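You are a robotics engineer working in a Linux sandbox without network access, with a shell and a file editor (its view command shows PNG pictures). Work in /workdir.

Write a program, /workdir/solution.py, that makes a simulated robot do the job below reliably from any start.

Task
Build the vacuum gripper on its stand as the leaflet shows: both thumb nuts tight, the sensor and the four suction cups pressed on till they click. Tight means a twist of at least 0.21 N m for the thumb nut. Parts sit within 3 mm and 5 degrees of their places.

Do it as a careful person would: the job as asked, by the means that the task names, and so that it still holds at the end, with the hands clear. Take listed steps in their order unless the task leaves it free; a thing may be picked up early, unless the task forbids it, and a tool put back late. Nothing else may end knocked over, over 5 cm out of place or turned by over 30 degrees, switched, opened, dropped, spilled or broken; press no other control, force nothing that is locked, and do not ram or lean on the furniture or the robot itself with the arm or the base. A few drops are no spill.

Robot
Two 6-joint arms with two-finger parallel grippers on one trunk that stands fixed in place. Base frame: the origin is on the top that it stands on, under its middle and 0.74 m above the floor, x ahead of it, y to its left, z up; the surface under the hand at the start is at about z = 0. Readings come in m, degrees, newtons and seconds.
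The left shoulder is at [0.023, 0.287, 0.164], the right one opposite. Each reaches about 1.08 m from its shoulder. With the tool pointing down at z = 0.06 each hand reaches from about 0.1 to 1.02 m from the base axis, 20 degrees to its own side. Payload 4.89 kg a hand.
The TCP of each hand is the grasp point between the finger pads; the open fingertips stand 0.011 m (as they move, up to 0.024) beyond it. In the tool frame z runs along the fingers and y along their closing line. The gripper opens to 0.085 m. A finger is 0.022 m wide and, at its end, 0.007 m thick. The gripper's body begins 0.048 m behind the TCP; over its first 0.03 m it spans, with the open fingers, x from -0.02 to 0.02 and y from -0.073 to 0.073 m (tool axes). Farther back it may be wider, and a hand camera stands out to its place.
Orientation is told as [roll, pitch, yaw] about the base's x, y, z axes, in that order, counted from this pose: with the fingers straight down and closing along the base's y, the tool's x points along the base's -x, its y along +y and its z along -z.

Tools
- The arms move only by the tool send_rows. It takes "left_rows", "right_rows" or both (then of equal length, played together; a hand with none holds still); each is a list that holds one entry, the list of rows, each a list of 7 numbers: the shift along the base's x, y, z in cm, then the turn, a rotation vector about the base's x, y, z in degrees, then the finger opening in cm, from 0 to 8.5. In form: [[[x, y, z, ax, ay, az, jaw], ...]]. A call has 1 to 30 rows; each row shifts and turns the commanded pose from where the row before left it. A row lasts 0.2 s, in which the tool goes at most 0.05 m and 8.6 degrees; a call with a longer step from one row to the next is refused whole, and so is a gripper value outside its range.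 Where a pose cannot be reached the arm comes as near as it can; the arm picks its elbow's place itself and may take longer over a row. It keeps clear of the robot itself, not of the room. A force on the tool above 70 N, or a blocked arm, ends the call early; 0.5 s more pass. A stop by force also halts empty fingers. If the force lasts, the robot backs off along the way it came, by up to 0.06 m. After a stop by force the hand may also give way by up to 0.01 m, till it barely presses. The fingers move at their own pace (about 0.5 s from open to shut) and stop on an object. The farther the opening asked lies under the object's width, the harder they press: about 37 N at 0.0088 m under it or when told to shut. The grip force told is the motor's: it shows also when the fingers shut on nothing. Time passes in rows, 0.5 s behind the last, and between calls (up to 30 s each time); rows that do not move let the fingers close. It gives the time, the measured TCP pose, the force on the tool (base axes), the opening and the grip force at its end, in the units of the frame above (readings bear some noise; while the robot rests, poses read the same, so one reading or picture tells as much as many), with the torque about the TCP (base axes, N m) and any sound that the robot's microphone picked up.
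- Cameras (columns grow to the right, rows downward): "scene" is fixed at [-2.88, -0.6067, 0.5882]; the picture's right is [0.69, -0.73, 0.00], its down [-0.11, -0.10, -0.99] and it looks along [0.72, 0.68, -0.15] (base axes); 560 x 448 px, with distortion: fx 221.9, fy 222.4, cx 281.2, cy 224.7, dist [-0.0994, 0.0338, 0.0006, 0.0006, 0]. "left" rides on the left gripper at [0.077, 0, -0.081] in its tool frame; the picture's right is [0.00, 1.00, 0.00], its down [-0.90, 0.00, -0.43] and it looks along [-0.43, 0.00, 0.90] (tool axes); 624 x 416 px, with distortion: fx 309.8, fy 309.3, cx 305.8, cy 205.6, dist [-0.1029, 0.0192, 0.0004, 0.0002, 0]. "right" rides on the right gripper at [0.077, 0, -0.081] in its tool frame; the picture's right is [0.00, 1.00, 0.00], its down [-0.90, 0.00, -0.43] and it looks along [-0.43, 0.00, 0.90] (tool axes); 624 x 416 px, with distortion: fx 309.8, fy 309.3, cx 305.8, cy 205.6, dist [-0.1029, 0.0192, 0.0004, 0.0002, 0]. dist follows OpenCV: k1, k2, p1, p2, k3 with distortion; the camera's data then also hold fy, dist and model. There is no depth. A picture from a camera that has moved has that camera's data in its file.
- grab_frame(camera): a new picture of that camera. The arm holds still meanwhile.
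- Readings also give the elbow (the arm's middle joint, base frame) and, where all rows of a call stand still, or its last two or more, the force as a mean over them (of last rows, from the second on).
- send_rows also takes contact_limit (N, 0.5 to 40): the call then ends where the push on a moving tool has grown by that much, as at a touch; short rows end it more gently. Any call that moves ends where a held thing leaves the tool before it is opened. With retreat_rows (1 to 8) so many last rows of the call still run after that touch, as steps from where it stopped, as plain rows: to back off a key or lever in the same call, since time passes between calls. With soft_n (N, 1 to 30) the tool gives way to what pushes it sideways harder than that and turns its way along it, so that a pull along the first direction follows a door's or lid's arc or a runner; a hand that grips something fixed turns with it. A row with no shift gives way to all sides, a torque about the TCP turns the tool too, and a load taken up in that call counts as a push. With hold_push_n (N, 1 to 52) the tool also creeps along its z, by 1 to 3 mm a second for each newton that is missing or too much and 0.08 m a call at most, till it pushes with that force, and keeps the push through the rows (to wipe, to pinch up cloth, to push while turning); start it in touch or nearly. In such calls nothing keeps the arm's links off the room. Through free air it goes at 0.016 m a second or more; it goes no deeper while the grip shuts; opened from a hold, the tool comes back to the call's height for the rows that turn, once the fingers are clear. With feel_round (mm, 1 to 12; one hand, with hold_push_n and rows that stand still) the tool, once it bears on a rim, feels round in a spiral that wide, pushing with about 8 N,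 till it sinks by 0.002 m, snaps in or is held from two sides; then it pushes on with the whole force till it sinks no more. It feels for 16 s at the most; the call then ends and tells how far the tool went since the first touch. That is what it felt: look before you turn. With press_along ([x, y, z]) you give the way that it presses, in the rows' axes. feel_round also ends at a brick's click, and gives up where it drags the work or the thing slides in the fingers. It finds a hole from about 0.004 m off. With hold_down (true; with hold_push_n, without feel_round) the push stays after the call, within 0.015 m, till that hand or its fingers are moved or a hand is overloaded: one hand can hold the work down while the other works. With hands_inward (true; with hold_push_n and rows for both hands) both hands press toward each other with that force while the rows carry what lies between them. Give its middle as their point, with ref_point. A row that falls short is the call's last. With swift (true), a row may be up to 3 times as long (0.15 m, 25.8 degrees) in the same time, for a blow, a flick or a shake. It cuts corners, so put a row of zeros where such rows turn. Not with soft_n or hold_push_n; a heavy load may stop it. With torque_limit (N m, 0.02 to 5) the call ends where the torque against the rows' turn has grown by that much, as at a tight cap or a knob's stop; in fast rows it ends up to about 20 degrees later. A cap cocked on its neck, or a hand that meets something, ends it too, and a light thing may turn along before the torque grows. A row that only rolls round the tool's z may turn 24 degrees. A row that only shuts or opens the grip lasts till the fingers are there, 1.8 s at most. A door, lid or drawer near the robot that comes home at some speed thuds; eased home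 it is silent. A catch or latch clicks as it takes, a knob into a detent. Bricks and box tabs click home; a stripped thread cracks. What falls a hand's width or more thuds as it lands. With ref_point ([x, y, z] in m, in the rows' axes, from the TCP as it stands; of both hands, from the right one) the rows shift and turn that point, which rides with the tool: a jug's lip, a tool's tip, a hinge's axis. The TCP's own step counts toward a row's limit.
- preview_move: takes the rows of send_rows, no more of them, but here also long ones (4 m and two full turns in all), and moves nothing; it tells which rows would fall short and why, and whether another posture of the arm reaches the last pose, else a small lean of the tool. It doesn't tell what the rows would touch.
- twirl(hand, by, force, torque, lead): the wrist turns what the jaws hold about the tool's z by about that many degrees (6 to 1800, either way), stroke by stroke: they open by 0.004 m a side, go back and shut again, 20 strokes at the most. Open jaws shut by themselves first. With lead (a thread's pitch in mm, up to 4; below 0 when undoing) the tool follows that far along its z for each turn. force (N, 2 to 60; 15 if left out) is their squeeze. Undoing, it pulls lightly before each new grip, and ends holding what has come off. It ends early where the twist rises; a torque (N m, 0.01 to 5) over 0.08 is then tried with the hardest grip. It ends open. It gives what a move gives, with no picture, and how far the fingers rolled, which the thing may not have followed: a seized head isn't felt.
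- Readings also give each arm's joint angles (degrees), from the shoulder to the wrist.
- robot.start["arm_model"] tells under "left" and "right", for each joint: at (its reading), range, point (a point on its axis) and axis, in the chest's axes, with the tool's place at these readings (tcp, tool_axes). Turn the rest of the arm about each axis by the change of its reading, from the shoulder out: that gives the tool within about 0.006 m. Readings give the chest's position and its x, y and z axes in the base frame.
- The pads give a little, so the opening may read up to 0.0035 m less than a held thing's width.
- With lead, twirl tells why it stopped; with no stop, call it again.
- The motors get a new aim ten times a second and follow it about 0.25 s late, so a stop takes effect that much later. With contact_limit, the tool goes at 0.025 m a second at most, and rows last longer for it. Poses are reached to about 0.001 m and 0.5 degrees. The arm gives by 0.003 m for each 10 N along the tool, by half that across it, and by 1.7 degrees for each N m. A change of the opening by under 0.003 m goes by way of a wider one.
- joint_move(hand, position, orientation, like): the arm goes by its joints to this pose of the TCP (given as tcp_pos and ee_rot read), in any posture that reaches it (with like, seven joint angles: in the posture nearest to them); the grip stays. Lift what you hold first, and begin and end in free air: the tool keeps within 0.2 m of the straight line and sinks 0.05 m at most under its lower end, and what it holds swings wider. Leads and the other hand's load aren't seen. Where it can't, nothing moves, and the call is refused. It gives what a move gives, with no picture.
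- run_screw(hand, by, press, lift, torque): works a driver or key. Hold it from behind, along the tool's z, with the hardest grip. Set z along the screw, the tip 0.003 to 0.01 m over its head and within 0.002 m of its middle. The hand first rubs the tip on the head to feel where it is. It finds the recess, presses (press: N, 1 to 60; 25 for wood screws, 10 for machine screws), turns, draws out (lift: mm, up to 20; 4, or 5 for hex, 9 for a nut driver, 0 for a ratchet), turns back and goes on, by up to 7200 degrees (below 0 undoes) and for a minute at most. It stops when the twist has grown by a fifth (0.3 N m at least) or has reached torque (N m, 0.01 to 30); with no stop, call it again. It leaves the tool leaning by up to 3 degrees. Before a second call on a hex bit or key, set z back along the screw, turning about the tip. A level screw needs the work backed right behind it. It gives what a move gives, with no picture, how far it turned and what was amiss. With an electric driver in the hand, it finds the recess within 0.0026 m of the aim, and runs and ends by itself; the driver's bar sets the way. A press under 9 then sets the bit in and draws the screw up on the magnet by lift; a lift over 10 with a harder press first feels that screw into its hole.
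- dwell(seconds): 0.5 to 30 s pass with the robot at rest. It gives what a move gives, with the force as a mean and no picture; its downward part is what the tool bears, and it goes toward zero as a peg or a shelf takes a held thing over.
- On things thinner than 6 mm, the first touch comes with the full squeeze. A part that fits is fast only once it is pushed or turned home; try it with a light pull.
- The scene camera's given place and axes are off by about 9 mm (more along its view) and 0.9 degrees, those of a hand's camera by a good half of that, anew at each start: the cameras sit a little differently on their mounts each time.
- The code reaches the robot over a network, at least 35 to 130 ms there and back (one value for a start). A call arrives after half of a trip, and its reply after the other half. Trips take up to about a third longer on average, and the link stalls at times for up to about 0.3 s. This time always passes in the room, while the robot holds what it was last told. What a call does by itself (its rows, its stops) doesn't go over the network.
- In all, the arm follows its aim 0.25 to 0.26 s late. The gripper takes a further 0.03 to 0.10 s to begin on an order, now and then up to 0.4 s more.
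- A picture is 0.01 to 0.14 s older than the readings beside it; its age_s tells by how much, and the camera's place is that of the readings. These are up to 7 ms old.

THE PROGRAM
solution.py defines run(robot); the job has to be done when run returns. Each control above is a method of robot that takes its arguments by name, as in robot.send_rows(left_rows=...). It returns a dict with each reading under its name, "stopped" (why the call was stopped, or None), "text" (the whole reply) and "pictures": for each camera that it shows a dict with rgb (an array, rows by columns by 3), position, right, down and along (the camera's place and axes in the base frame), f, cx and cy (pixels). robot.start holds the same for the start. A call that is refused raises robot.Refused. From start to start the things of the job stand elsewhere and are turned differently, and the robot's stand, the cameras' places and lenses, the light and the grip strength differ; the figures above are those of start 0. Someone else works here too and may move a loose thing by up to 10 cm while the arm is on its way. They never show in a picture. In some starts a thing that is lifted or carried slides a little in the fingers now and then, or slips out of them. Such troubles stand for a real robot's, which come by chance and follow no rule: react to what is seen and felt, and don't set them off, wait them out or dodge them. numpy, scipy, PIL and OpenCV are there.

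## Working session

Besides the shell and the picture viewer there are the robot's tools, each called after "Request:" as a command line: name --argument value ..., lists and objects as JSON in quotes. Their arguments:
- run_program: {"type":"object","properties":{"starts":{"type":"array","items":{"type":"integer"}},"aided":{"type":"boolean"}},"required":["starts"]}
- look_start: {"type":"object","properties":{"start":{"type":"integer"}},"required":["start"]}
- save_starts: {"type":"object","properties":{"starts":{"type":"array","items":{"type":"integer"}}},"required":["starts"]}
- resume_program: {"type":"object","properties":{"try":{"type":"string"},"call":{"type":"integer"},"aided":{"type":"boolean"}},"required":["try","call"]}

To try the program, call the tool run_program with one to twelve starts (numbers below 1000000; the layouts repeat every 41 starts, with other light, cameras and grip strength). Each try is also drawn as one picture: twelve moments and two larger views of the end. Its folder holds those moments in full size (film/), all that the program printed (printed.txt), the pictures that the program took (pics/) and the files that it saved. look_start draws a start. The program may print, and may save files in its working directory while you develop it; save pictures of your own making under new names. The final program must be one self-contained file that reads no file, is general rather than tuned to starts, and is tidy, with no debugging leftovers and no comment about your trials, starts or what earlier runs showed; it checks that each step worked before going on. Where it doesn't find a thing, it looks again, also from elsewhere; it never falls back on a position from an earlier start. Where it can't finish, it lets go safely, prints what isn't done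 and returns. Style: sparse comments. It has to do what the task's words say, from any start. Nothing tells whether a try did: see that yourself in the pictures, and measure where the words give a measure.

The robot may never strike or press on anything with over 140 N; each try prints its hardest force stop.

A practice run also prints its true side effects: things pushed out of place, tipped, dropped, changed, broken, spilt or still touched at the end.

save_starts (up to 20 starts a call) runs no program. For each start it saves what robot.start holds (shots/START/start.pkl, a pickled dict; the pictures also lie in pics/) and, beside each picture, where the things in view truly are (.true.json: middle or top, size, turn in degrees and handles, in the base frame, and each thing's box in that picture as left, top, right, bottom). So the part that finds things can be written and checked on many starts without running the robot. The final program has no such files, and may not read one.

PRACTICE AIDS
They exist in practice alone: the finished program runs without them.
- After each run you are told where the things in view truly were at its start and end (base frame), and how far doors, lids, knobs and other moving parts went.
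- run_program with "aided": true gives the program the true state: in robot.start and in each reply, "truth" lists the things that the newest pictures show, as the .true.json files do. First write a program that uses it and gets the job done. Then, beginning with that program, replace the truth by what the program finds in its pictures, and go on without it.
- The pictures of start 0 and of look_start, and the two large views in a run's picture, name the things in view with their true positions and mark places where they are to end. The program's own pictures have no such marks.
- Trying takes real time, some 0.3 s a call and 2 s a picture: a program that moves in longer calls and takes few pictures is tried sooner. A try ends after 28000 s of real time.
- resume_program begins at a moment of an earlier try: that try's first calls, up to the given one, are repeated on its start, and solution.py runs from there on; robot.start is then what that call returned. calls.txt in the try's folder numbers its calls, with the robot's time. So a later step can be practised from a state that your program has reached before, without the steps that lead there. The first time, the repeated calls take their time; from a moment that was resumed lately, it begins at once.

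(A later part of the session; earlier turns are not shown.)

```bash
cd /workdir; cat src/b_vision.py
```

```text
# ---------------------------------------------------------------- vision

CELL, BEHIND = 0.004, -1e3
GRID = np.stack(np.meshgrid(np.arange(-0.12, 0.78, CELL), np.arange(-0.95, 0.95, CELL), indexing="ij"), -1)
Seen = namedtuple("Seen", "kind pose score")
first = itemgetter(0)


def camera_of(picture):
    u, _, vt = np.linalg.svd(np.array([picture["right"], picture["down"], picture["along"]]).T)
    return Pose(picture["position"], u @ vt)


class View:
    """A hand camera's picture. The mount (shift and turn of the camera) is shared by all its views."""

    def __init__(self, picture, mount, robot_balls):
        self.rgb = picture["rgb"].astype(np.float32)
        self.given, self.mount = camera_of(picture), mount
        self.focal = np.array([picture["f"], picture["fy"]])
        self.middle, self.dist = np.array([picture["cx"], picture["cy"]]), picture["dist"]
        self.clear = self.free_of(*robot_balls)
        self.colours = self.classify()

    def camera(self, mount=None):
        mount = self.mount if mount is None else mount
        return self.given @ Pose(mount[:3], rotvec(mount[3:]))

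    def project(self, points, mount=None):
        local = self.camera(mount).inverse()(points)
        x, y = np.moveaxis(local[..., :2] / np.maximum(local[..., 2:], 1e-3), -1, 0)
        k1, k2, p1, p2 = self.dist[:4]
        r2 = x * x + y * y
        gain = 1 + k1 * np.minimum(r2, 2.5) + k2 * np.minimum(r2, 2.5) ** 2
        bent = np.stack([x * gain + 2 * p1 * x * y + p2 * (r2 + 2 * x * x),
                         y * gain + p1 * (r2 + 2 * y * y) + 2 * p2 * x * y], -1)
        return np.where(local[..., 2:] > 1e-3, bent * self.focal + self.middle, BEHIND)

    def onto(self, column, row, z):
        """The point at height z that a pixel shows."""
        camera = self.camera()
        pixel = (np.array([[[column, row]]], float) - self.middle) / self.focal
        ray = camera.R @ np.r_[cv2.undistortPoints(pixel, np.eye(3), np.array(self.dist, float)).ravel(), 1]
        return camera.p + ray * (z - camera.p[2]) / min(ray[2], -1e-3)

    def cover(self, pieces):
        """The pixels that convex point sets cover."""
        mask = np.zeros(self.rgb.shape[:2], np.uint8)
        pixels = np.clip(16 * self.project(np.vstack(pieces)), -5e4, 5e4)
        for piece in np.split(pixels, np.cumsum([len(points) for points in pieces[:-1]])):
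            piece = piece[(piece != 16 * BEHIND).any(1)]
            if len(piece) > 2:
                cv2.fillConvexPoly(mask, cv2.convexHull(piece.astype(np.int32)), 1, shift=4)
        return mask

    def beside(self, blocks):
        return 1 - self.cover([block_points(b) for b in blocks]) if blocks else 1

    def free_of(self, centres, radii):
        """The pixels that the robot's spheres do not cover."""
        camera = self.camera()
        rims = []
        for centre, radius in zip(centres, radii):
            ray = centre - camera.p
            if ray @ camera.R[:, 2] > 1.3 * radius:
                axes = np.linalg.svd(ray[None])[2][[1, 2, 0]]
                rim = centre + circle(0, 0, 0, 1.1 * radius + 0.003, 16)[0] @ axes
                if (camera.inverse()(rim)[:, 2] > 0.005).all():
                    rims.append(rim)
        return 1 - self.cover(rims).astype(np.float32)

    def classify(self):
        """Colour masks, with the table's own colour as the white balance."""
        smooth = cv2.GaussianBlur(self.rgb, (0, 0), 0.8) + 2
        r, g, b = np.moveaxis(smooth, -1, 0)
        bluish = (b > 1.25 * r) & (b > g) & (g > r) & (b > 50)
        table = np.median(smooth[bluish], 0) if bluish.mean() > 0.02 else np.array([90, 115, 138])
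        r, g, b = np.moveaxis(np.log(smooth / table), -1, 0)
        red, blue = r - g, b - g
        warm, violet = 0.75 * red - 0.66 * blue, 0.66 * red + 0.75 * blue
        grey = (warm > 0.11) & (warm < 0.55) & (abs(violet) < 0.13)
        masks = {
            "table": (abs(warm) < 0.11) & (abs(violet) < 0.08) & (abs(g) < 0.9),
            "grey": grey, "paper": grey & (g > 0.15),
            "green": (violet < -0.35) & (red < 0.1),
            "orange": (red > 0.42) & (blue < -0.55) & (red < 1.1),
            "red": (red > 0.85) & (blue > -0.5),
            "blue": blue > 0.16,
        }
        masks = {name: mask * self.clear for name, mask in masks.items()}
        return dict(masks, clear=self.clear)

    def sample(self, names, points):
        pixels = self.project(points).astype(np.float32)
        pixels = pixels.reshape(-1, pixels.shape[-2], 2)
        return [cv2.remap(self.colours[name], pixels, None, cv2.INTER_LINEAR).reshape(points.shape[:-1])
                for name in names]

    def from_above(self, names, z):
        """The masks as maps of the table's grid, for things at height z."""
        return self.sample(names, np.dstack([GRID, np.full(GRID.shape[:2], z)]))

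    def evidence(self, kind, known, alike):
        """Positive where a pixel shows such a part, negative where it shows the ground.

        Within the known blocks metal counts for nothing, within those that look alike no colour does."""
        c = self.colours
        metal = cv2.morphologyEx(c["grey"], cv2.MORPH_CLOSE, np.ones((3, 3)))
        metal = cv2.morphologyEx(metal, cv2.MORPH_OPEN, np.ones((4, 4))) * self.beside(known)
        own = {"cup": c["green"], "sensor": np.max([c["blue"], c["red"], 0.5 * metal], 0),
               "nut": metal, "frame": c["orange"]}[kind]
        ground = np.maximum(c["table"], c["orange"]) * (0.4 if kind == "nut" else 0.8) + 0.2
        return np.where(own > 0, own * self.beside(alike), -ground) * self.clear

    def contrast(self, pixels, normals):
        """The colour step across the given lines; 0 where the picture does not show them."""
        def colour(at):
            return np.stack([map_coordinates(self.rgb[..., c], [at[..., 1], at[..., 0]], order=1, mode="nearest")
                             for c in range(3)], -1)

        along = normals[..., ::-1] * [1, -1]
        step = sum(colour(pixels + k * along + 0.75 * normals) - colour(pixels + k * along - 0.75 * normals)
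                   for k in (-0.7, 0.7))
        return np.linalg.norm(step, axis=-1) / 2

    def shows(self, pixels):
        return map_coordinates(self.clear, [pixels[..., 1], pixels[..., 0]], order=0) > 0.5

    def edge_lines(self, kind, pose):
        """The model's edge points, their pixels and the edges' normals in the picture."""
        points, tangents = outline(kind, pose.inverse()(self.camera().p))
        pixels = self.project(pose(points))
        along = self.project(pose(points + 1e-4 * tangents)) - pixels + 1e-9
        return points, pixels, along[:, ::-1] * [1, -1] / np.linalg.norm(along, axis=1)[:, None]

    def edge_scores(self, kind, pose, shifts):
        """How strong the picture's edges are along the model's, for each shift of it."""
        points, _, normals = self.edge_lines(kind, pose)
        few = slice(None, None, 1 + len(points) // 90)
        pixels = self.project(pose(points[few]) + shifts[:, None])
        return (np.sqrt(np.minimum(self.contrast(pixels, normals[few]), 40)) * self.shows(pixels)).mean(1)

    def match(self, kind, pose, reach):
        """Pairs the model's edge points with the strongest edges within reach (pixels)."""
        points, pixels, normals = self.edge_lines(kind, pose)
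        offsets = np.arange(-reach, reach + 0.01, 0.25)
        profile = self.contrast(pixels[:, None] + offsets[:, None] * normals[:, None], normals[:, None])
        peak = profile[:, 1:-1].argmax(1) + 1
        a, b, c = (profile[np.arange(len(peak)), peak + k] for k in (-1, 0, 1))
        offset = offsets[peak] + 0.125 * (a - c) / np.minimum(a - 2 * b + c, -1e-6)
        shown = self.shows(pixels)
        good = shown & (b > 6) & (b >= a) & (b >= c)
        support = np.sum(good & (abs(offset) < 0.8)) / max(shown.sum(), 0.6 * len(points))
        return (points[good], (pixels + offset[:, None] * normals)[good], normals[good]), support


def prism(corners, top, eye, spacing):
    """The silhouette of a slab whose corners run anticlockwise."""
    lines = []
    for a, b in zip(np.array(corners), np.roll(corners, -1, 0)):
        length = np.linalg.norm(b - a)
        along = np.r_[b - a, 0] / length
        facing = np.cross(along, UP)[:2] @ (eye[:2] - a) > 0
        steps = np.arange(0.004, length - 0.003, spacing)[:, None]
        lines.append((np.r_[a, 0 if facing else top] + steps * along, np.tile(along, (len(steps), 1))))
    return lines


def outline(kind, eye):
    """Points and tangents of the edges that a thing shows to an eye, in the thing's own axes."""
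    if kind == "nut" and eye[2] < 0:
        lines = [circle(0, 0, 0.007, 0.0135, 40), circle(0, 0, 0, 0.009, 16), circle(0, 0, 0, 0.0042, 24)]
    elif kind == "nut":
        lines = [circle(0, 0, 0.019, 0.0135, 48), circle(0, 0, 0.019, 0.0042, 24)]
    elif kind == "sensor":
        lines = [circle(0, 0, 0.0372, 0.009, 40), circle(0, 0, 0.036, 0.0125, 32)]
    elif kind == "cup":
        lines = [circle(0, 0, 0.0415, 0.0228, 60), circle(0, 0, 0.035, 0.004, 24)]
    elif kind == "frame":
        half = [(-0.09, -0.017), (0.09, -0.017), (0.09, -0.07), (0.12, -0.07), (0.12, 0.07), (0.09, 0.07)]
        lines = prism(half + [(-x, -y) for x, y in half], BAR_TOP, eye, 0.005)
        lines += [circle(x, 0, BAR_TOP, 0.0046, 16) for x in (-STUD_X, STUD_X)]
        lines += [circle(x, y, BAR_TOP, 0.0024, 10) for x in (-0.105, 0.105) for y in (-0.009, 0.009)]
    else:
        points, tangents = circle(0, 0, DISC_TOP, DISC_RADIUS, 120)
        away = points[:, :2] @ eye[:2] < DISC_RADIUS ** 2
        lines = [(points[away], tangents[away])]
        plate = [(-0.08, -0.05), (0.08, -0.05), (0.08, 0.05), (-0.08, 0.05)]
        for points, tangents in prism(plate, PLATE_TOP, eye, 0.004):
            crossing = points + (eye - points) * ((DISC_TOP - points[:, 2:]) / (eye[2] - points[:, 2:]))
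            free = np.hypot(*crossing.T[:2]) > DISC_RADIUS + 0.006
            lines.append((points[free], tangents[free]))
    return np.vstack([line[0] for line in lines]), np.vstack([line[1] for line in lines])


def misfit(view, matches, pose, mount=None):
    points, pixels, normals = matches
    return ((view.project(pose(points), mount) - pixels) * normals).sum(1)


def robust_fit(residual, size, softness):
    return least_squares(residual, np.zeros(size), loss="cauchy", f_scale=softness, x_scale=1e-3, max_nfev=25).x


ROUND, FLAT, FREE = (0.02, 0.02, 0, 0, 0, 0), (0.02, 0.02, 0, 0, 0, 0.2), (0.02, 0.02, 0.02, 0.2, 0.2, 0.2)


def refine(views, kind, pose, freedom, reaches=(3, 1.5, 1.5)):
    """Fits a thing's edges to the pictures. The freedom is how far each of its six coordinates may give."""
    free = np.flatnonzero(freedom)
    start, spread = pose, np.array(freedom)[free]

    def moved(x):
        step = np.zeros(6)
        step[free] = x
        return pose.stepped(step)

    for reach in reaches:
        matches = [view.match(kind, pose, reach)[0] for view in views]
        drift = start.step_to(pose)[free]
        pose = moved(robust_fit(
            lambda x: np.concatenate([misfit(v, m, moved(x)) for v, m in zip(views, matches)]
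                                     + [0.3 * (drift + x) / spread]), len(free), reach / 5))
    return pose, float(np.mean([view.match(kind, pose, 1.5)[1] for view in views]))


def square(spread, step):
    axis = np.arange(-spread, spread + step, step)
    return np.array([(x, y, 0) for x, y in product(axis, axis)])


def locate(view, kind, guess, spread, turns=(0.0,)):
    """Searches round a guess for a thing that lies flat, then fits it."""
    shifts = square(spread, 1.2 * np.linalg.norm(guess.p - view.camera().p) / view.focal[0])
    best = (-1.0, guess)
    for angle in turns:
        pose = Pose(guess.p, turn(angle) @ guess.R)
        scores = view.edge_scores(kind, pose, shifts)
        if scores.max() > best[0]:
            best = (scores.max(), pose.shifted(shifts[scores.argmax()]))
    return refine([view], kind, best[1], FLAT if kind in ("frame", "stand") else ROUND)


def calibrate(views, poses, kind):
    """Finds the camera's mount and the thing's pose from views of it, each with its own fitted pose."""
    mount = views[0].mount
    pose = poses[0]
    spread = np.array([0.005] * 3 + [0.01] * 3)

    def moved(x):
        return pose.stepped(np.r_[x[6:8], 0, 0, 0, x[8]])

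    for reach in (4, 3, 1.5, 1.5):
        matches = [view.match(kind, own, reach)[0] for view, own in zip(views, poses)]
        x = robust_fit(
            lambda x: np.concatenate([misfit(v, m, moved(x), mount + x[:6]) for v, m in zip(views, matches)]
                                     + [0.3 * (mount + x[:6]) / spread]), 9, 5.0 if reach > 3 else reach / 5)
        mount += x[:6]
        pose = moved(x)
        poses = [pose] * len(views)
    return pose, float(np.median([view.match(kind, pose, 1.5)[1] for view in views]))


def find_slide(before, after, kind, held):
    """How far a held part has slid down its axis between two pictures, and how well they then agree."""
    shape = SHAPES[kind]
    axis = np.linspace(-1.05, 1.05, 160) * shape.radius
    top = np.stack(np.meshgrid(axis, axis, BAR_TOP if kind == "frame" else shape.height - 0.001), -1).reshape(-1, 3)
    top = top[(block_distance(top, blocks_of(kind, flat(0, 0))) < 0.001) & before.shows(before.project(held(top)))]

    def textures(view, slides):
        light = np.log(view.rgb + 10)
        detail = cv2.GaussianBlur(light, (0, 0), 1) - cv2.GaussianBlur(light, (0, 0), 3)
        pixels = view.project(held(top - slides[:, None, None] * UP)).astype(np.float32)
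        return cv2.remap(detail, pixels, None, cv2.INTER_LINEAR).reshape(len(slides), -1)

    slides = np.arange(-0.012, 0.022, 0.0005)
    agreement = np.corrcoef(textures(before, np.zeros(1)), textures(after, slides))[0, 1:]
    return slides[agreement.argmax()], agreement.max()


def silhouette_score(views, evidence, kind, pose):
    """How much of a part's silhouette the pictures bear out, from -1 to 1."""
    pieces = [pose(points) for points in pieces_of(kind)]
    return np.mean([cv2.mean(image, view.cover(pieces))[0] for view, image in zip(views, evidence)])


def fit_silhouette(views, evidence, kind, pose, steps, rounds):
    """A pattern search, in ever smaller steps, for the pose whose silhouette holds the most evidence."""
    middle = Pose(SHAPES[kind].height / 2 * UP)
    pose = pose @ middle

    def worth(candidate):
        candidate = candidate @ middle.inverse()
        pieces = [candidate(points) for points in pieces_of(kind)]
        masks = [view.cover(pieces) for view in views]
        return sum(cv2.mean(image, mask)[0] * cv2.countNonZero(mask) for image, mask in zip(evidence, masks))

    moves = [sign * move for move in np.diag(steps) if move.any() for sign in (1, -1)]
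    best = worth(pose)
    for scale in 0.5 ** np.arange(rounds):
        for _ in range(6):
            before = best
            for move in moves:
                value = worth(pose.stepped(scale * move))
                if value > best:
                    best, pose = value, pose.stepped(scale * move)
            if best == before:
                break
    return best, pose @ middle.inverse()


def find_flat_nut(views, near, levels, known):
    """The flat nut that the edges bear out best, and its support. Its metal mirrors whatever is round it."""
    fits = []
    for level in levels:
        upright, shifts = flat(*near[:2], z=level), square(0.06, 0.0015)
        shifts = shifts[block_distance(middle_of("nut", upright) + shifts, known) > 0.006]
        for pose in (upright, overturned("nut", upright)):
            scores = sum(view.edge_scores("nut", pose, shifts) for view in views)
            fits.append(refine(views, "nut", pose.shifted(shifts[scores.argmax()]), ROUND))
    return max(fits, key=itemgetter(1))


def find_fallen(views, evidence, kind, near, levels):
    """A part's pose, whatever way up it lies on one of the levels. The frame may lie askew on other things."""
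    shape = SHAPES[kind]
    spots = square(0.06, 0.003) + [*near[:2], 0]
    sizes = [int(1.6 * shape.radius * view.focal[0] / np.linalg.norm(near - view.camera().p)) | 1 for view in views]
    blurred = [cv2.blur(np.maximum(image, 0), (size, size)) for image, size in zip(evidence, sizes)]
    steps = np.array([0.01, 0.01, 0, 0, 0, 0.2] if kind == "frame" else [0.004, 0.004, 0, 0, 0, 0.3])
    fits = []
    for level in levels:
        points = spots + (level + shape.height / 2) * UP
        votes = sum(map_coordinates(image, view.project(points).T[::-1], order=1) for view, image in zip(views, blurred))
        point = points[(votes - 2 * np.linalg.norm(points - near, axis=1)).argmax()]
        for tilt in shape.tilts:
            for yaw in np.arange(8 if tilt % 180 or kind == "frame" else 1) * np.pi / 4:
                pose = flat(0, 0, yaw) @ tipped(np.radians(tilt))
                pose = laid(kind, pose.shifted(point - middle_of(kind, pose)), level)
                fits.append(fit_silhouette(views, evidence, kind, pose, steps, 2))
    fits = [fit_silhouette(views, evidence, kind, pose, steps / 3, 3) for _, pose in sorted(fits, key=first)[-4:]]
    pose = max(fits, key=first)[1]
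    if kind == "frame":
        askew = fit_silhouette(views, evidence, kind, pose, np.array([0.006] * 3 + [0.1] * 3), 4)[1]
        fits = [refine(views, kind, *start, (6, 3, 1.5)) for start in ((pose, FLAT), (askew, FREE))]
        return fits[fits[1][1] > fits[0][1] + 0.1][0]
    return pose


def stands_out(views, evidence, kind, pose):
    """Whether the pictures show the part's colour within its silhouette and little of it just outside."""
    middle = middle_of(kind, pose)
    rims = [view.cover([middle + 1.7 * (points_of(kind, pose) - middle)])
            - view.cover([middle + 1.2 * (points_of(kind, pose) - middle)]) for view in views]
    outside = np.mean([cv2.mean(np.maximum(image, 0), rim)[0] for image, rim in zip(evidence, rims)])
    return silhouette_score(views, evidence, kind, pose) - outside > 0.3


def find_patches(view, image, kind):
    """Places where the evidence shows something of about a part's size."""
    mask = cv2.morphologyEx((image > 0.6).astype(np.uint8), cv2.MORPH_OPEN, np.ones((3, 3)))
    _, _, stats, centres = cv2.connectedComponentsWithStats(cv2.dilate(mask, np.ones((3, 3))))
    for area, centre in zip(stats[1:, cv2.CC_STAT_AREA], centres[1:]):
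        point = view.onto(*centre, 0.018)
        if area > 40 and -0.15 < point[0] < 0.76 and abs(point[1]) < 0.85:
            expected = view.cover([piece + point * [1, 1, 0] for piece in pieces_of(kind)]).sum()
            around = view.sample(["table", "orange"], circle(*point, SHAPES[kind].radius + 0.015, 48)[0])
            if 0.2 * expected < area < 2.5 * expected and (kind != "nut" or sum(around).mean() > 0.35):
                yield point


def kernel(inside, extent, yaw=0.0):
    """An averaging kernel over the region inside(x, y), turned by yaw."""
    n = int(extent / CELL) + 1
    a, b = CELL * np.mgrid[-n:n + 1, -n:n + 1]
    mask = inside(np.cos(yaw) * a + np.sin(yaw) * b, np.cos(yaw) * b - np.sin(yaw) * a).astype(np.float32)
    return mask / mask.sum()


def mean_over(image, weights):
    return cv2.filter2D(image, -1, weights, borderType=cv2.BORDER_CONSTANT)


def find_small(view):
    """Cups, nuts, the sensor and its rest: patches of their colour and size with bare table round them."""
    found = []
    eye = view.camera().p
    for kind, colour, z, radius in (("cup", "green", 0.028, 0.023), ("sensor", "blue", 0.027, 0.0125),
                                    ("nut", "grey", 0.014, 0.015), ("rest", "grey", 0.008, 0.026)):
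        mask = cv2.morphologyEx(view.colours[colour].astype(np.uint8), cv2.MORPH_CLOSE, np.ones((3, 3), np.uint8))
        for contour in cv2.findContours(mask, cv2.RETR_EXTERNAL, cv2.CHAIN_APPROX_SIMPLE)[0]:
            cv2.fillPoly(mask, [cv2.convexHull(contour) if kind == "sensor" else contour], 1)
        depth = cv2.GaussianBlur(cv2.distanceTransform(mask, cv2.DIST_L2, cv2.DIST_MASK_PRECISE), (0, 0), 0.7)
        for row, column in np.argwhere((depth > 3) & (depth == maximum_filter(depth, 11))):
            point = view.onto(column, row, z)
            steep = apart(point, eye) / eye[2]
            size = (depth[row, column] + 0.3) * view.camera().inverse()(point)[2] / view.focal[0] / radius
            if steep > 1.3 or not 0.7 < size < 1.35:
                continue
            inner, near, far = (circle(*point, r, 48)[0] for r in (0.7 * radius, radius + 0.004, radius + 0.02))
            if kind != "sensor" and view.sample([colour], inner)[0].mean() < 0.7:
                continue
            table, clear, same = (m.mean() for m in view.sample(["table", "clear", colour], far))
            bare = table / max(clear, 0.6)
            inside = (abs(view.project(far) / view.middle - 1) < 1).all()
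            if inside and bare > 0.45 and same < 0.2 and view.sample(["clear"], near)[0].mean() > 0.8:
                found.append(Seen(kind, flat(*point[:2]), bare - 0.4 * steep))
    return found


def blend(views, names, z):
    """Maps of how often a cell shows each colour, among the views that see it."""
    *sums, count = sum(np.array(view.from_above(list(names) + ["clear"], z)) for view in views)
    return [total / np.maximum(count, 1) for total in sums]


def best_template(kind, layers, extent, yaws, valid=True):
    """The flat pose at which the weighted means of the maps over their regions sum highest."""
    best = Seen(kind, None, 0.0)
    for yaw in yaws:
        score = valid * sum(weight * mean_over(image, kernel(inside, extent, yaw)) for image, inside, weight in layers)
        cell = np.unravel_index(score.argmax(), score.shape)
        if score[cell] > best.score:
            best = Seen(kind, flat(*GRID[cell], yaw), float(score[cell]))
    return best


def find_frame(views):
    def bars(x, y, margin=0.0):
        return np.any([(abs(x - c) < hx + margin) & (abs(y) < hy + margin) for c, hx, hy in FRAME_BARS], 0)

    orange, = blend(views, ["orange"], 0.012)
    layers = [(orange, bars, 1.0), (orange, lambda x, y: bars(x, y, 0.025) & ~bars(x, y, 0.008), -1.0)]
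    return best_template("frame", layers, 0.175, np.radians(np.arange(0, 180, 4)))


def find_stand(views):
    grey, table = blend(views, ["grey", "table"], DISC_TOP)
    layers = [(grey, lambda x, y: np.hypot(x, y) < DISC_RADIUS, 0.6),
              (table, lambda x, y: abs(np.hypot(x, y) - 0.085) < 0.015, 0.4)]
    return best_template("stand", layers, 0.1, [0.0])


def find_leaflet(views):
    """The middle of the leaflet's foot, with x pointing to its back."""
    paper, table = blend(views, ["paper", "table"], 0.0)
    layers = [(paper, lambda x, y: (x > 0) & (x < 0.03) & (abs(y) < 0.21), 0.5),
              (table, lambda x, y: (x < 0) & (x > -0.03) & (abs(y) < 0.21), 0.3),
              (table, lambda x, y: (abs(x - 0.015) < 0.02) & (abs(abs(y) - 0.235) < 0.02), 0.2)]
    return best_template("leaflet", layers, 0.26, np.radians(np.arange(-40, 41, 2.5)), GRID[..., 0] < 0.68)


def find_bins(views):
    red = sum(view.from_above(["red"], 0.07)[0] * view.from_above(["red"], 0.01)[0] for view in views) > 0.5
    red = cv2.morphologyEx(red.astype(np.uint8), cv2.MORPH_CLOSE, np.ones((15, 15), np.uint8))
    bins = []
    for contour in cv2.findContours(red, cv2.RETR_EXTERNAL, cv2.CHAIN_APPROX_SIMPLE)[0]:
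        if cv2.contourArea(contour) * CELL ** 2 > 0.001:
            cells = GRID[contour[:, 0, 1], contour[:, 0, 0]].astype(np.float32)
            middle, size, angle = cv2.minAreaRect(cells)
            bins.append(block(flat(*middle, np.radians(angle)), 0, 0, size[0] / 2, size[1] / 2, 0.015, 0, 0.085))
    return bins
```

```bash
cd /workdir; cat src/c_robot.py
```

```text
# ---------------------------------------------------------------- moving

OPEN, HOVER = 0.085, 0.12
PARKS = [np.radians([swing, -12, 97, 85, 90, 0]) for swing in (-55, -110, -160)]
ROOM = [block(flat(0, 0), 0, 0, 2, 2, 0, -1, 0), block(flat(0, 0), 1.77, 0, 1, 2, 0, -1, 2)]
Stance = namedtuple("Stance", "cost hand pose load park")


class Thing:
    def __init__(self, kind, pose, score=0.0, loose=True):
        self.kind, self.pose, self.score, self.loose = kind, pose, score, loose


def gap(centres, radii, other_centres, other_radii):
    distances = np.linalg.norm(centres[:, :, None] - other_centres[..., None, :, :], axis=-1)
    return (distances - radii[:, None] - other_radii).min((1, 2))


class Cell:
    """The robot, what it knows of the table, and moves that keep clear of it."""

    def __init__(self, robot):
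        self.robot, self.state = robot, robot.start
        self.arms = {hand: Arm(hand, robot.start) for hand in HANDS}
        self.mounts = {hand: np.zeros(6) for hand in HANDS}
        self.jaws = dict.fromkeys(HANDS, OPEN)
        self.loads = dict.fromkeys(HANDS)  # held things, their poses in the tool's axes
        self.things = []
        self.lost = None  # a thing that has to be looked for, at its last known pose
        self.furniture = [block(flat(0, 0), 0.85, 0, 0.5, 2, 0, 0, 0.27)]  # until the table has been seen
        self.sounds = []
        self.misses = []  # stances that did not work out
        self.random = np.random.default_rng(0)

    def call(self, control, **arguments):
        try:
            self.state = getattr(self.robot, control)(**arguments)
        except self.robot.Refused as refusal:
            raise Trouble(f"{control} was refused: {refusal}")
        self.sounds.append(str(self.state.get("heard") or ""))
        return self.state["stopped"]

    def tool(self, hand):
        R = Rotation.from_euler("xyz", self.state[hand + "_ee_rot"], degrees=True).as_matrix()
        return Pose(self.state[hand + "_tcp_pos"], R @ tool_rotation(0))

    def joints(self, hand):
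        return np.radians(np.delete(self.state[hand + "_joint angles"], 2))

    def width(self, hand):
        return float(np.clip(self.state[hand + "_gripper_width"], 0, OPEN))

    def push(self, hand):
        return self.state[hand + "_wrist_force"][2]

    @staticmethod
    def other(hand):
        return HANDS[1 - HANDS.index(hand)]

    @staticmethod
    def tool_balls(opening, load=None):
        if load is None:
            return gripper_balls(opening)
        balls = balls_of(load.kind)
        return np.vstack([gripper_balls(opening), np.c_[load.pose(balls[:, :3]), balls[:, 3]]])

    def blocks(self, without=None, extra=()):
        things = [t for t in self.things + list(extra) if t is not without]
        return ROOM + self.furniture + [b for t in things for b in blocks_of(t.kind, t.pose)]

    def body(self, hand, joints=None):
        """The spheres of an arm that stands still."""
        joints = self.joints(hand) if joints is None else joints
        centres, radii = self.arms[hand].balls(joints, self.tool_balls(self.width(hand), self.loads[hand]))
        return centres[0], radii

    def clearances(self, hand, joints, tool_balls, blocks, parked=None):
        """For rows of joint angles: the gap to the room, and the gap to the robot beyond what it must keep."""
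        centres, radii = self.arms[hand].balls(joints, tool_balls)
        own = gap(centres[:, Arm.OUTER], radii[Arm.OUTER], centres[:, Arm.INNER], radii[Arm.INNER])
        table = (centres[..., 2] - radii)[:, Arm.WRIST_AND_PALM].min(1)
        centres, radii = centres[:, 3:], radii[3:]
        other = gap(centres, radii, *self.body(self.other(hand), parked))
        mast = gap(centres, radii, MAST[:, :3], MAST[:, 3])
        return ((block_distance(centres, blocks) - radii).min(1),
                np.min([own - 0.04, other - 0.048, mast - 0.008, table - 0.004], 0))

    def follow(self, hand, poses, jaw=None, rest=0, **options):
        """Leads the tool through poses that lie a row apart; gives the reason of a stop."""
        if jaw is not None:
            self.jaws[hand] = jaw
        steps = [a.step_to(b) for a, b in zip([self.tool(hand)] + poses, poses)] + [np.zeros(6)] * rest
        rows = [[*map(float, np.r_[100 * s[:3], np.degrees(s[3:])]), 100 * self.jaws[hand]] for s in steps]
        for i in range(0, len(rows), 30):
            stopped = self.call("send_rows", **{hand + "_rows": [rows[i:i + 30]]}, **options)
            load = self.loads[hand]
            if load and self.width(hand) < 0.4 * span(load.kind, load.pose):
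                self.loads[hand] = None
                self.lost = Thing(load.kind, flat(*self.tool(hand).p[:2]))
                raise Trouble(f"the {load.kind} slipped out of the fingers")
            if stopped:
                return stopped
        return None

    def line(self, hand, goal, stride=0.025, **options):
        start = self.tool(hand)
        step = start.step_to(goal)
        count = int(max(np.linalg.norm(step[:3]) / stride, np.linalg.norm(step[3:]) / 0.1)) + 1
        return self.follow(hand, [start.stepped(step * (i + 1) / count) for i in range(count)], **options)

    def shift(self, hand, height, stride=0.025, **options):
        return self.line(hand, self.tool(hand).raised(height), stride, **options)

    def set_jaws(self, hand, opening):
        self.follow(hand, [], jaw=opening, rest=1)

    def expect(self, hand, goal, stopped):
        miss = self.tool(hand).step_to(goal)
        if stopped or np.linalg.norm(miss[:3]) > 0.008 or np.linalg.norm(miss[3:]) > 0.06:
            raise Trouble(f"the {hand} hand did not arrive ({stopped or 'out of reach'})")

    def reach(self, hand, goal, stride=0.025, **options):
        self.expect(hand, goal, self.line(hand, goal, stride, **options))

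    def settle(self, hand, goal, tolerance=0.0004):
        for _ in range(6):
            self.reach(hand, goal, rest=2)
            miss = self.tool(hand).step_to(goal)
            if np.hypot(*miss[:2]) < tolerance and np.linalg.norm(miss[3:]) < 15 * tolerance:
                return

    def sweep(self, hand, a, b):
        """Joint angles from a to b, a row apart."""
        _, tcp, axes = self.arms[hand].links(np.linspace(a, b, 9))
        travel = np.linalg.norm(np.diff(tcp, axis=0), axis=1).max() / 0.035
        twist = Rotation.from_matrix(axes[1:] @ axes[:-1].transpose(0, 2, 1)).magnitude().max() / 0.125
        return np.linspace(a, b, int(max(8 * travel, 8 * twist, abs(b - a).max() / 0.14)) + 2)[1:]

    def route(self, hand, goal, opening, thorough=False):
        """A free way through joint space, from a roadmap whose edges are checked as they are needed."""
        arm, start = self.arms[hand], self.joints(hand)
        balls, blocks = self.tool_balls(opening, self.loads[hand]), self.blocks()
        ends = np.array(self.clearances(hand, np.array([start, goal]), balls, blocks))
        needed = np.minimum(ends.min(1) - 0.002, (0.02, 0.015))[:, None]

        def free(joints):
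            return (np.array(self.clearances(hand, joints, balls, blocks)) > needed).all(0)

        vias = [arm.solve(arm.pose(q).raised(h)) for q in (start, goal) for h in (0.06, 0.14, 0.24)]
        for _ in range(60):
            swing, _, _, _, _, roll = start + self.random.uniform(-0.2, 1.2, 6) * (goal - start)
            shoulder, forearm = self.random.uniform((-0.4, 1.4), (0.5, 2.0))
            vias.append([swing + self.random.normal(0, 0.15), shoulder, forearm - shoulder, forearm, np.pi / 2, roll])
        if thorough:
            vias += [q + self.random.normal(0, spread, 6) for q in (start, goal) for spread in np.linspace(0.1, 0.5, 50)]
        vias = np.clip([q for q in vias if q is not None], *arm.limits.T)
        nodes = np.vstack([start, goal, vias[free(vias)]])
        costs = np.linalg.norm((nodes[:, None] - nodes) * [2, 2, 2, 1, 1, 0.5], axis=-1) + 0.1
        checked = set()
        for _ in range(600):
            lengths, before = shortest_path(costs, indices=0, return_predecessors=True)
            if np.isinf(lengths[1]):
                break
            edges, node = [], 1
            while node:
                edges.insert(0, (before[node], node))
                node = before[node]
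            for a, b in edges:
                if (a, b) not in checked:
                    if not free(np.vstack([self.sweep(hand, nodes[a], nodes[b]), (nodes[a] + nodes[b]) / 2])).all():
                        costs[a, b] = costs[b, a] = 0
                        break
                    checked.add((a, b))
            else:
                return np.vstack([self.sweep(hand, nodes[a], nodes[b]) for a, b in edges])
        if thorough:
            raise Trouble(f"no free way for the {hand} arm")
        return self.route(hand, goal, opening, thorough=True)

    def travel(self, hand, goal, jaw=None):
        arm = self.arms[hand]
        joints = arm.solve(goal)
        if joints is None:
            raise Trouble(f"the {hand} hand cannot reach there")
        path = self.route(hand, joints, max(self.width(hand), jaw or 0))
        _, tcp, axes = arm.links(path)
        error = arm.pose(self.joints(hand)).step_to(self.tool(hand))
        poses = [Pose(p, R).stepped(error * f) for p, R, f in zip(tcp, axes, np.linspace(1, 0, len(path) + 1)[1:])]
        self.expect(hand, goal, self.follow(hand, poses, jaw=jaw, rest=1))

    def parks(self, hand):
        """The free resting places of an arm, its present one first."""
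        room = self.clearances(hand, np.array(PARKS), gripper_balls(OPEN), self.blocks())[0]
        return sorted((park for park, space in zip(PARKS, room) if space > 0.02),
                      key=lambda park: abs(park - self.joints(hand)).max() > 0.05)

    def park(self, hand, joints):
        if abs(self.joints(hand) - joints).max() > 0.05:
            self.travel(hand, self.arms[hand].pose(joints))

    def go(self, stance, height=0.0, jaw=None):
        """Parks the idle arm and brings the other one over the stance."""
        idle = self.other(stance.hand)
        try:
            self.park(idle, stance.park)
        except Trouble:
            self.park(stance.hand, self.parks(stance.hand)[0])
            self.park(idle, stance.park)
        self.travel(stance.hand, stance.pose.backed(height), jaw)

    def stances(self, hands, options, blocks, heights=(0.0,), margin=0.002, jaw=OPEN):
        """Of the options (a pose of the tool and its load) those that can be taken and left, the best first."""
        found = []
        parks = {hand: self.parks(self.other(hand)) for hand in hands}
        for hand, (pose, load) in product(hands, options):
            joints = [self.arms[hand].solve(pose.backed(h)) for h in heights]
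            if any(q is None for q in joints):
                continue
            joints = np.array(joints)
            opening = opening_for(load.kind, load.pose) if load else jaw
            for rank, park in enumerate(parks[hand]):
                room, robot = (c.min() for c in self.clearances(hand, joints, gripper_balls(opening), blocks[1:], park))
                if load and room >= margin:
                    laden = self.clearances(hand, joints[np.array(heights) > 0.05], self.tool_balls(opening, load),
                                            blocks, park)
                    room, robot = min(room, laden[0].min()), min(robot, laden[1].min())
                if room < margin:
                    break
                if robot > 0:
                    cost = (0.6 * rank - 100 * min(room, 0.02) - 50 * min(robot, 0.03) + 0.25 * abs(joints[0, 5])
                            + 2 * abs(apart(pose.p, self.arms[hand].base) - 0.45) + 3 * (1 + pose.R[2, 2]))
                    cost += 2 * sum(h == hand and (abs(p.step_to(pose)) < [0.03] * 3 + [0.5] * 3).all()
                                    for h, p in self.misses)
                    found.append(Stance(cost, hand, pose, load, park))
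                    break
        return sorted(found, key=first)

    def look(self, hand, at_load=False):
        picture = self.robot.grab_frame(camera=hand)["pictures"][hand]
        own, other = self.body(hand), self.body(self.other(hand))
        if at_load:
            own = [part[:len(Arm.RADII) + len(gripper_balls(0))] for part in own]
        return View(picture, self.mounts[hand],
                    (np.vstack([own[0], other[0], MAST[:, :3]]), np.r_[own[1], other[1], MAST[:, 3]]))
```

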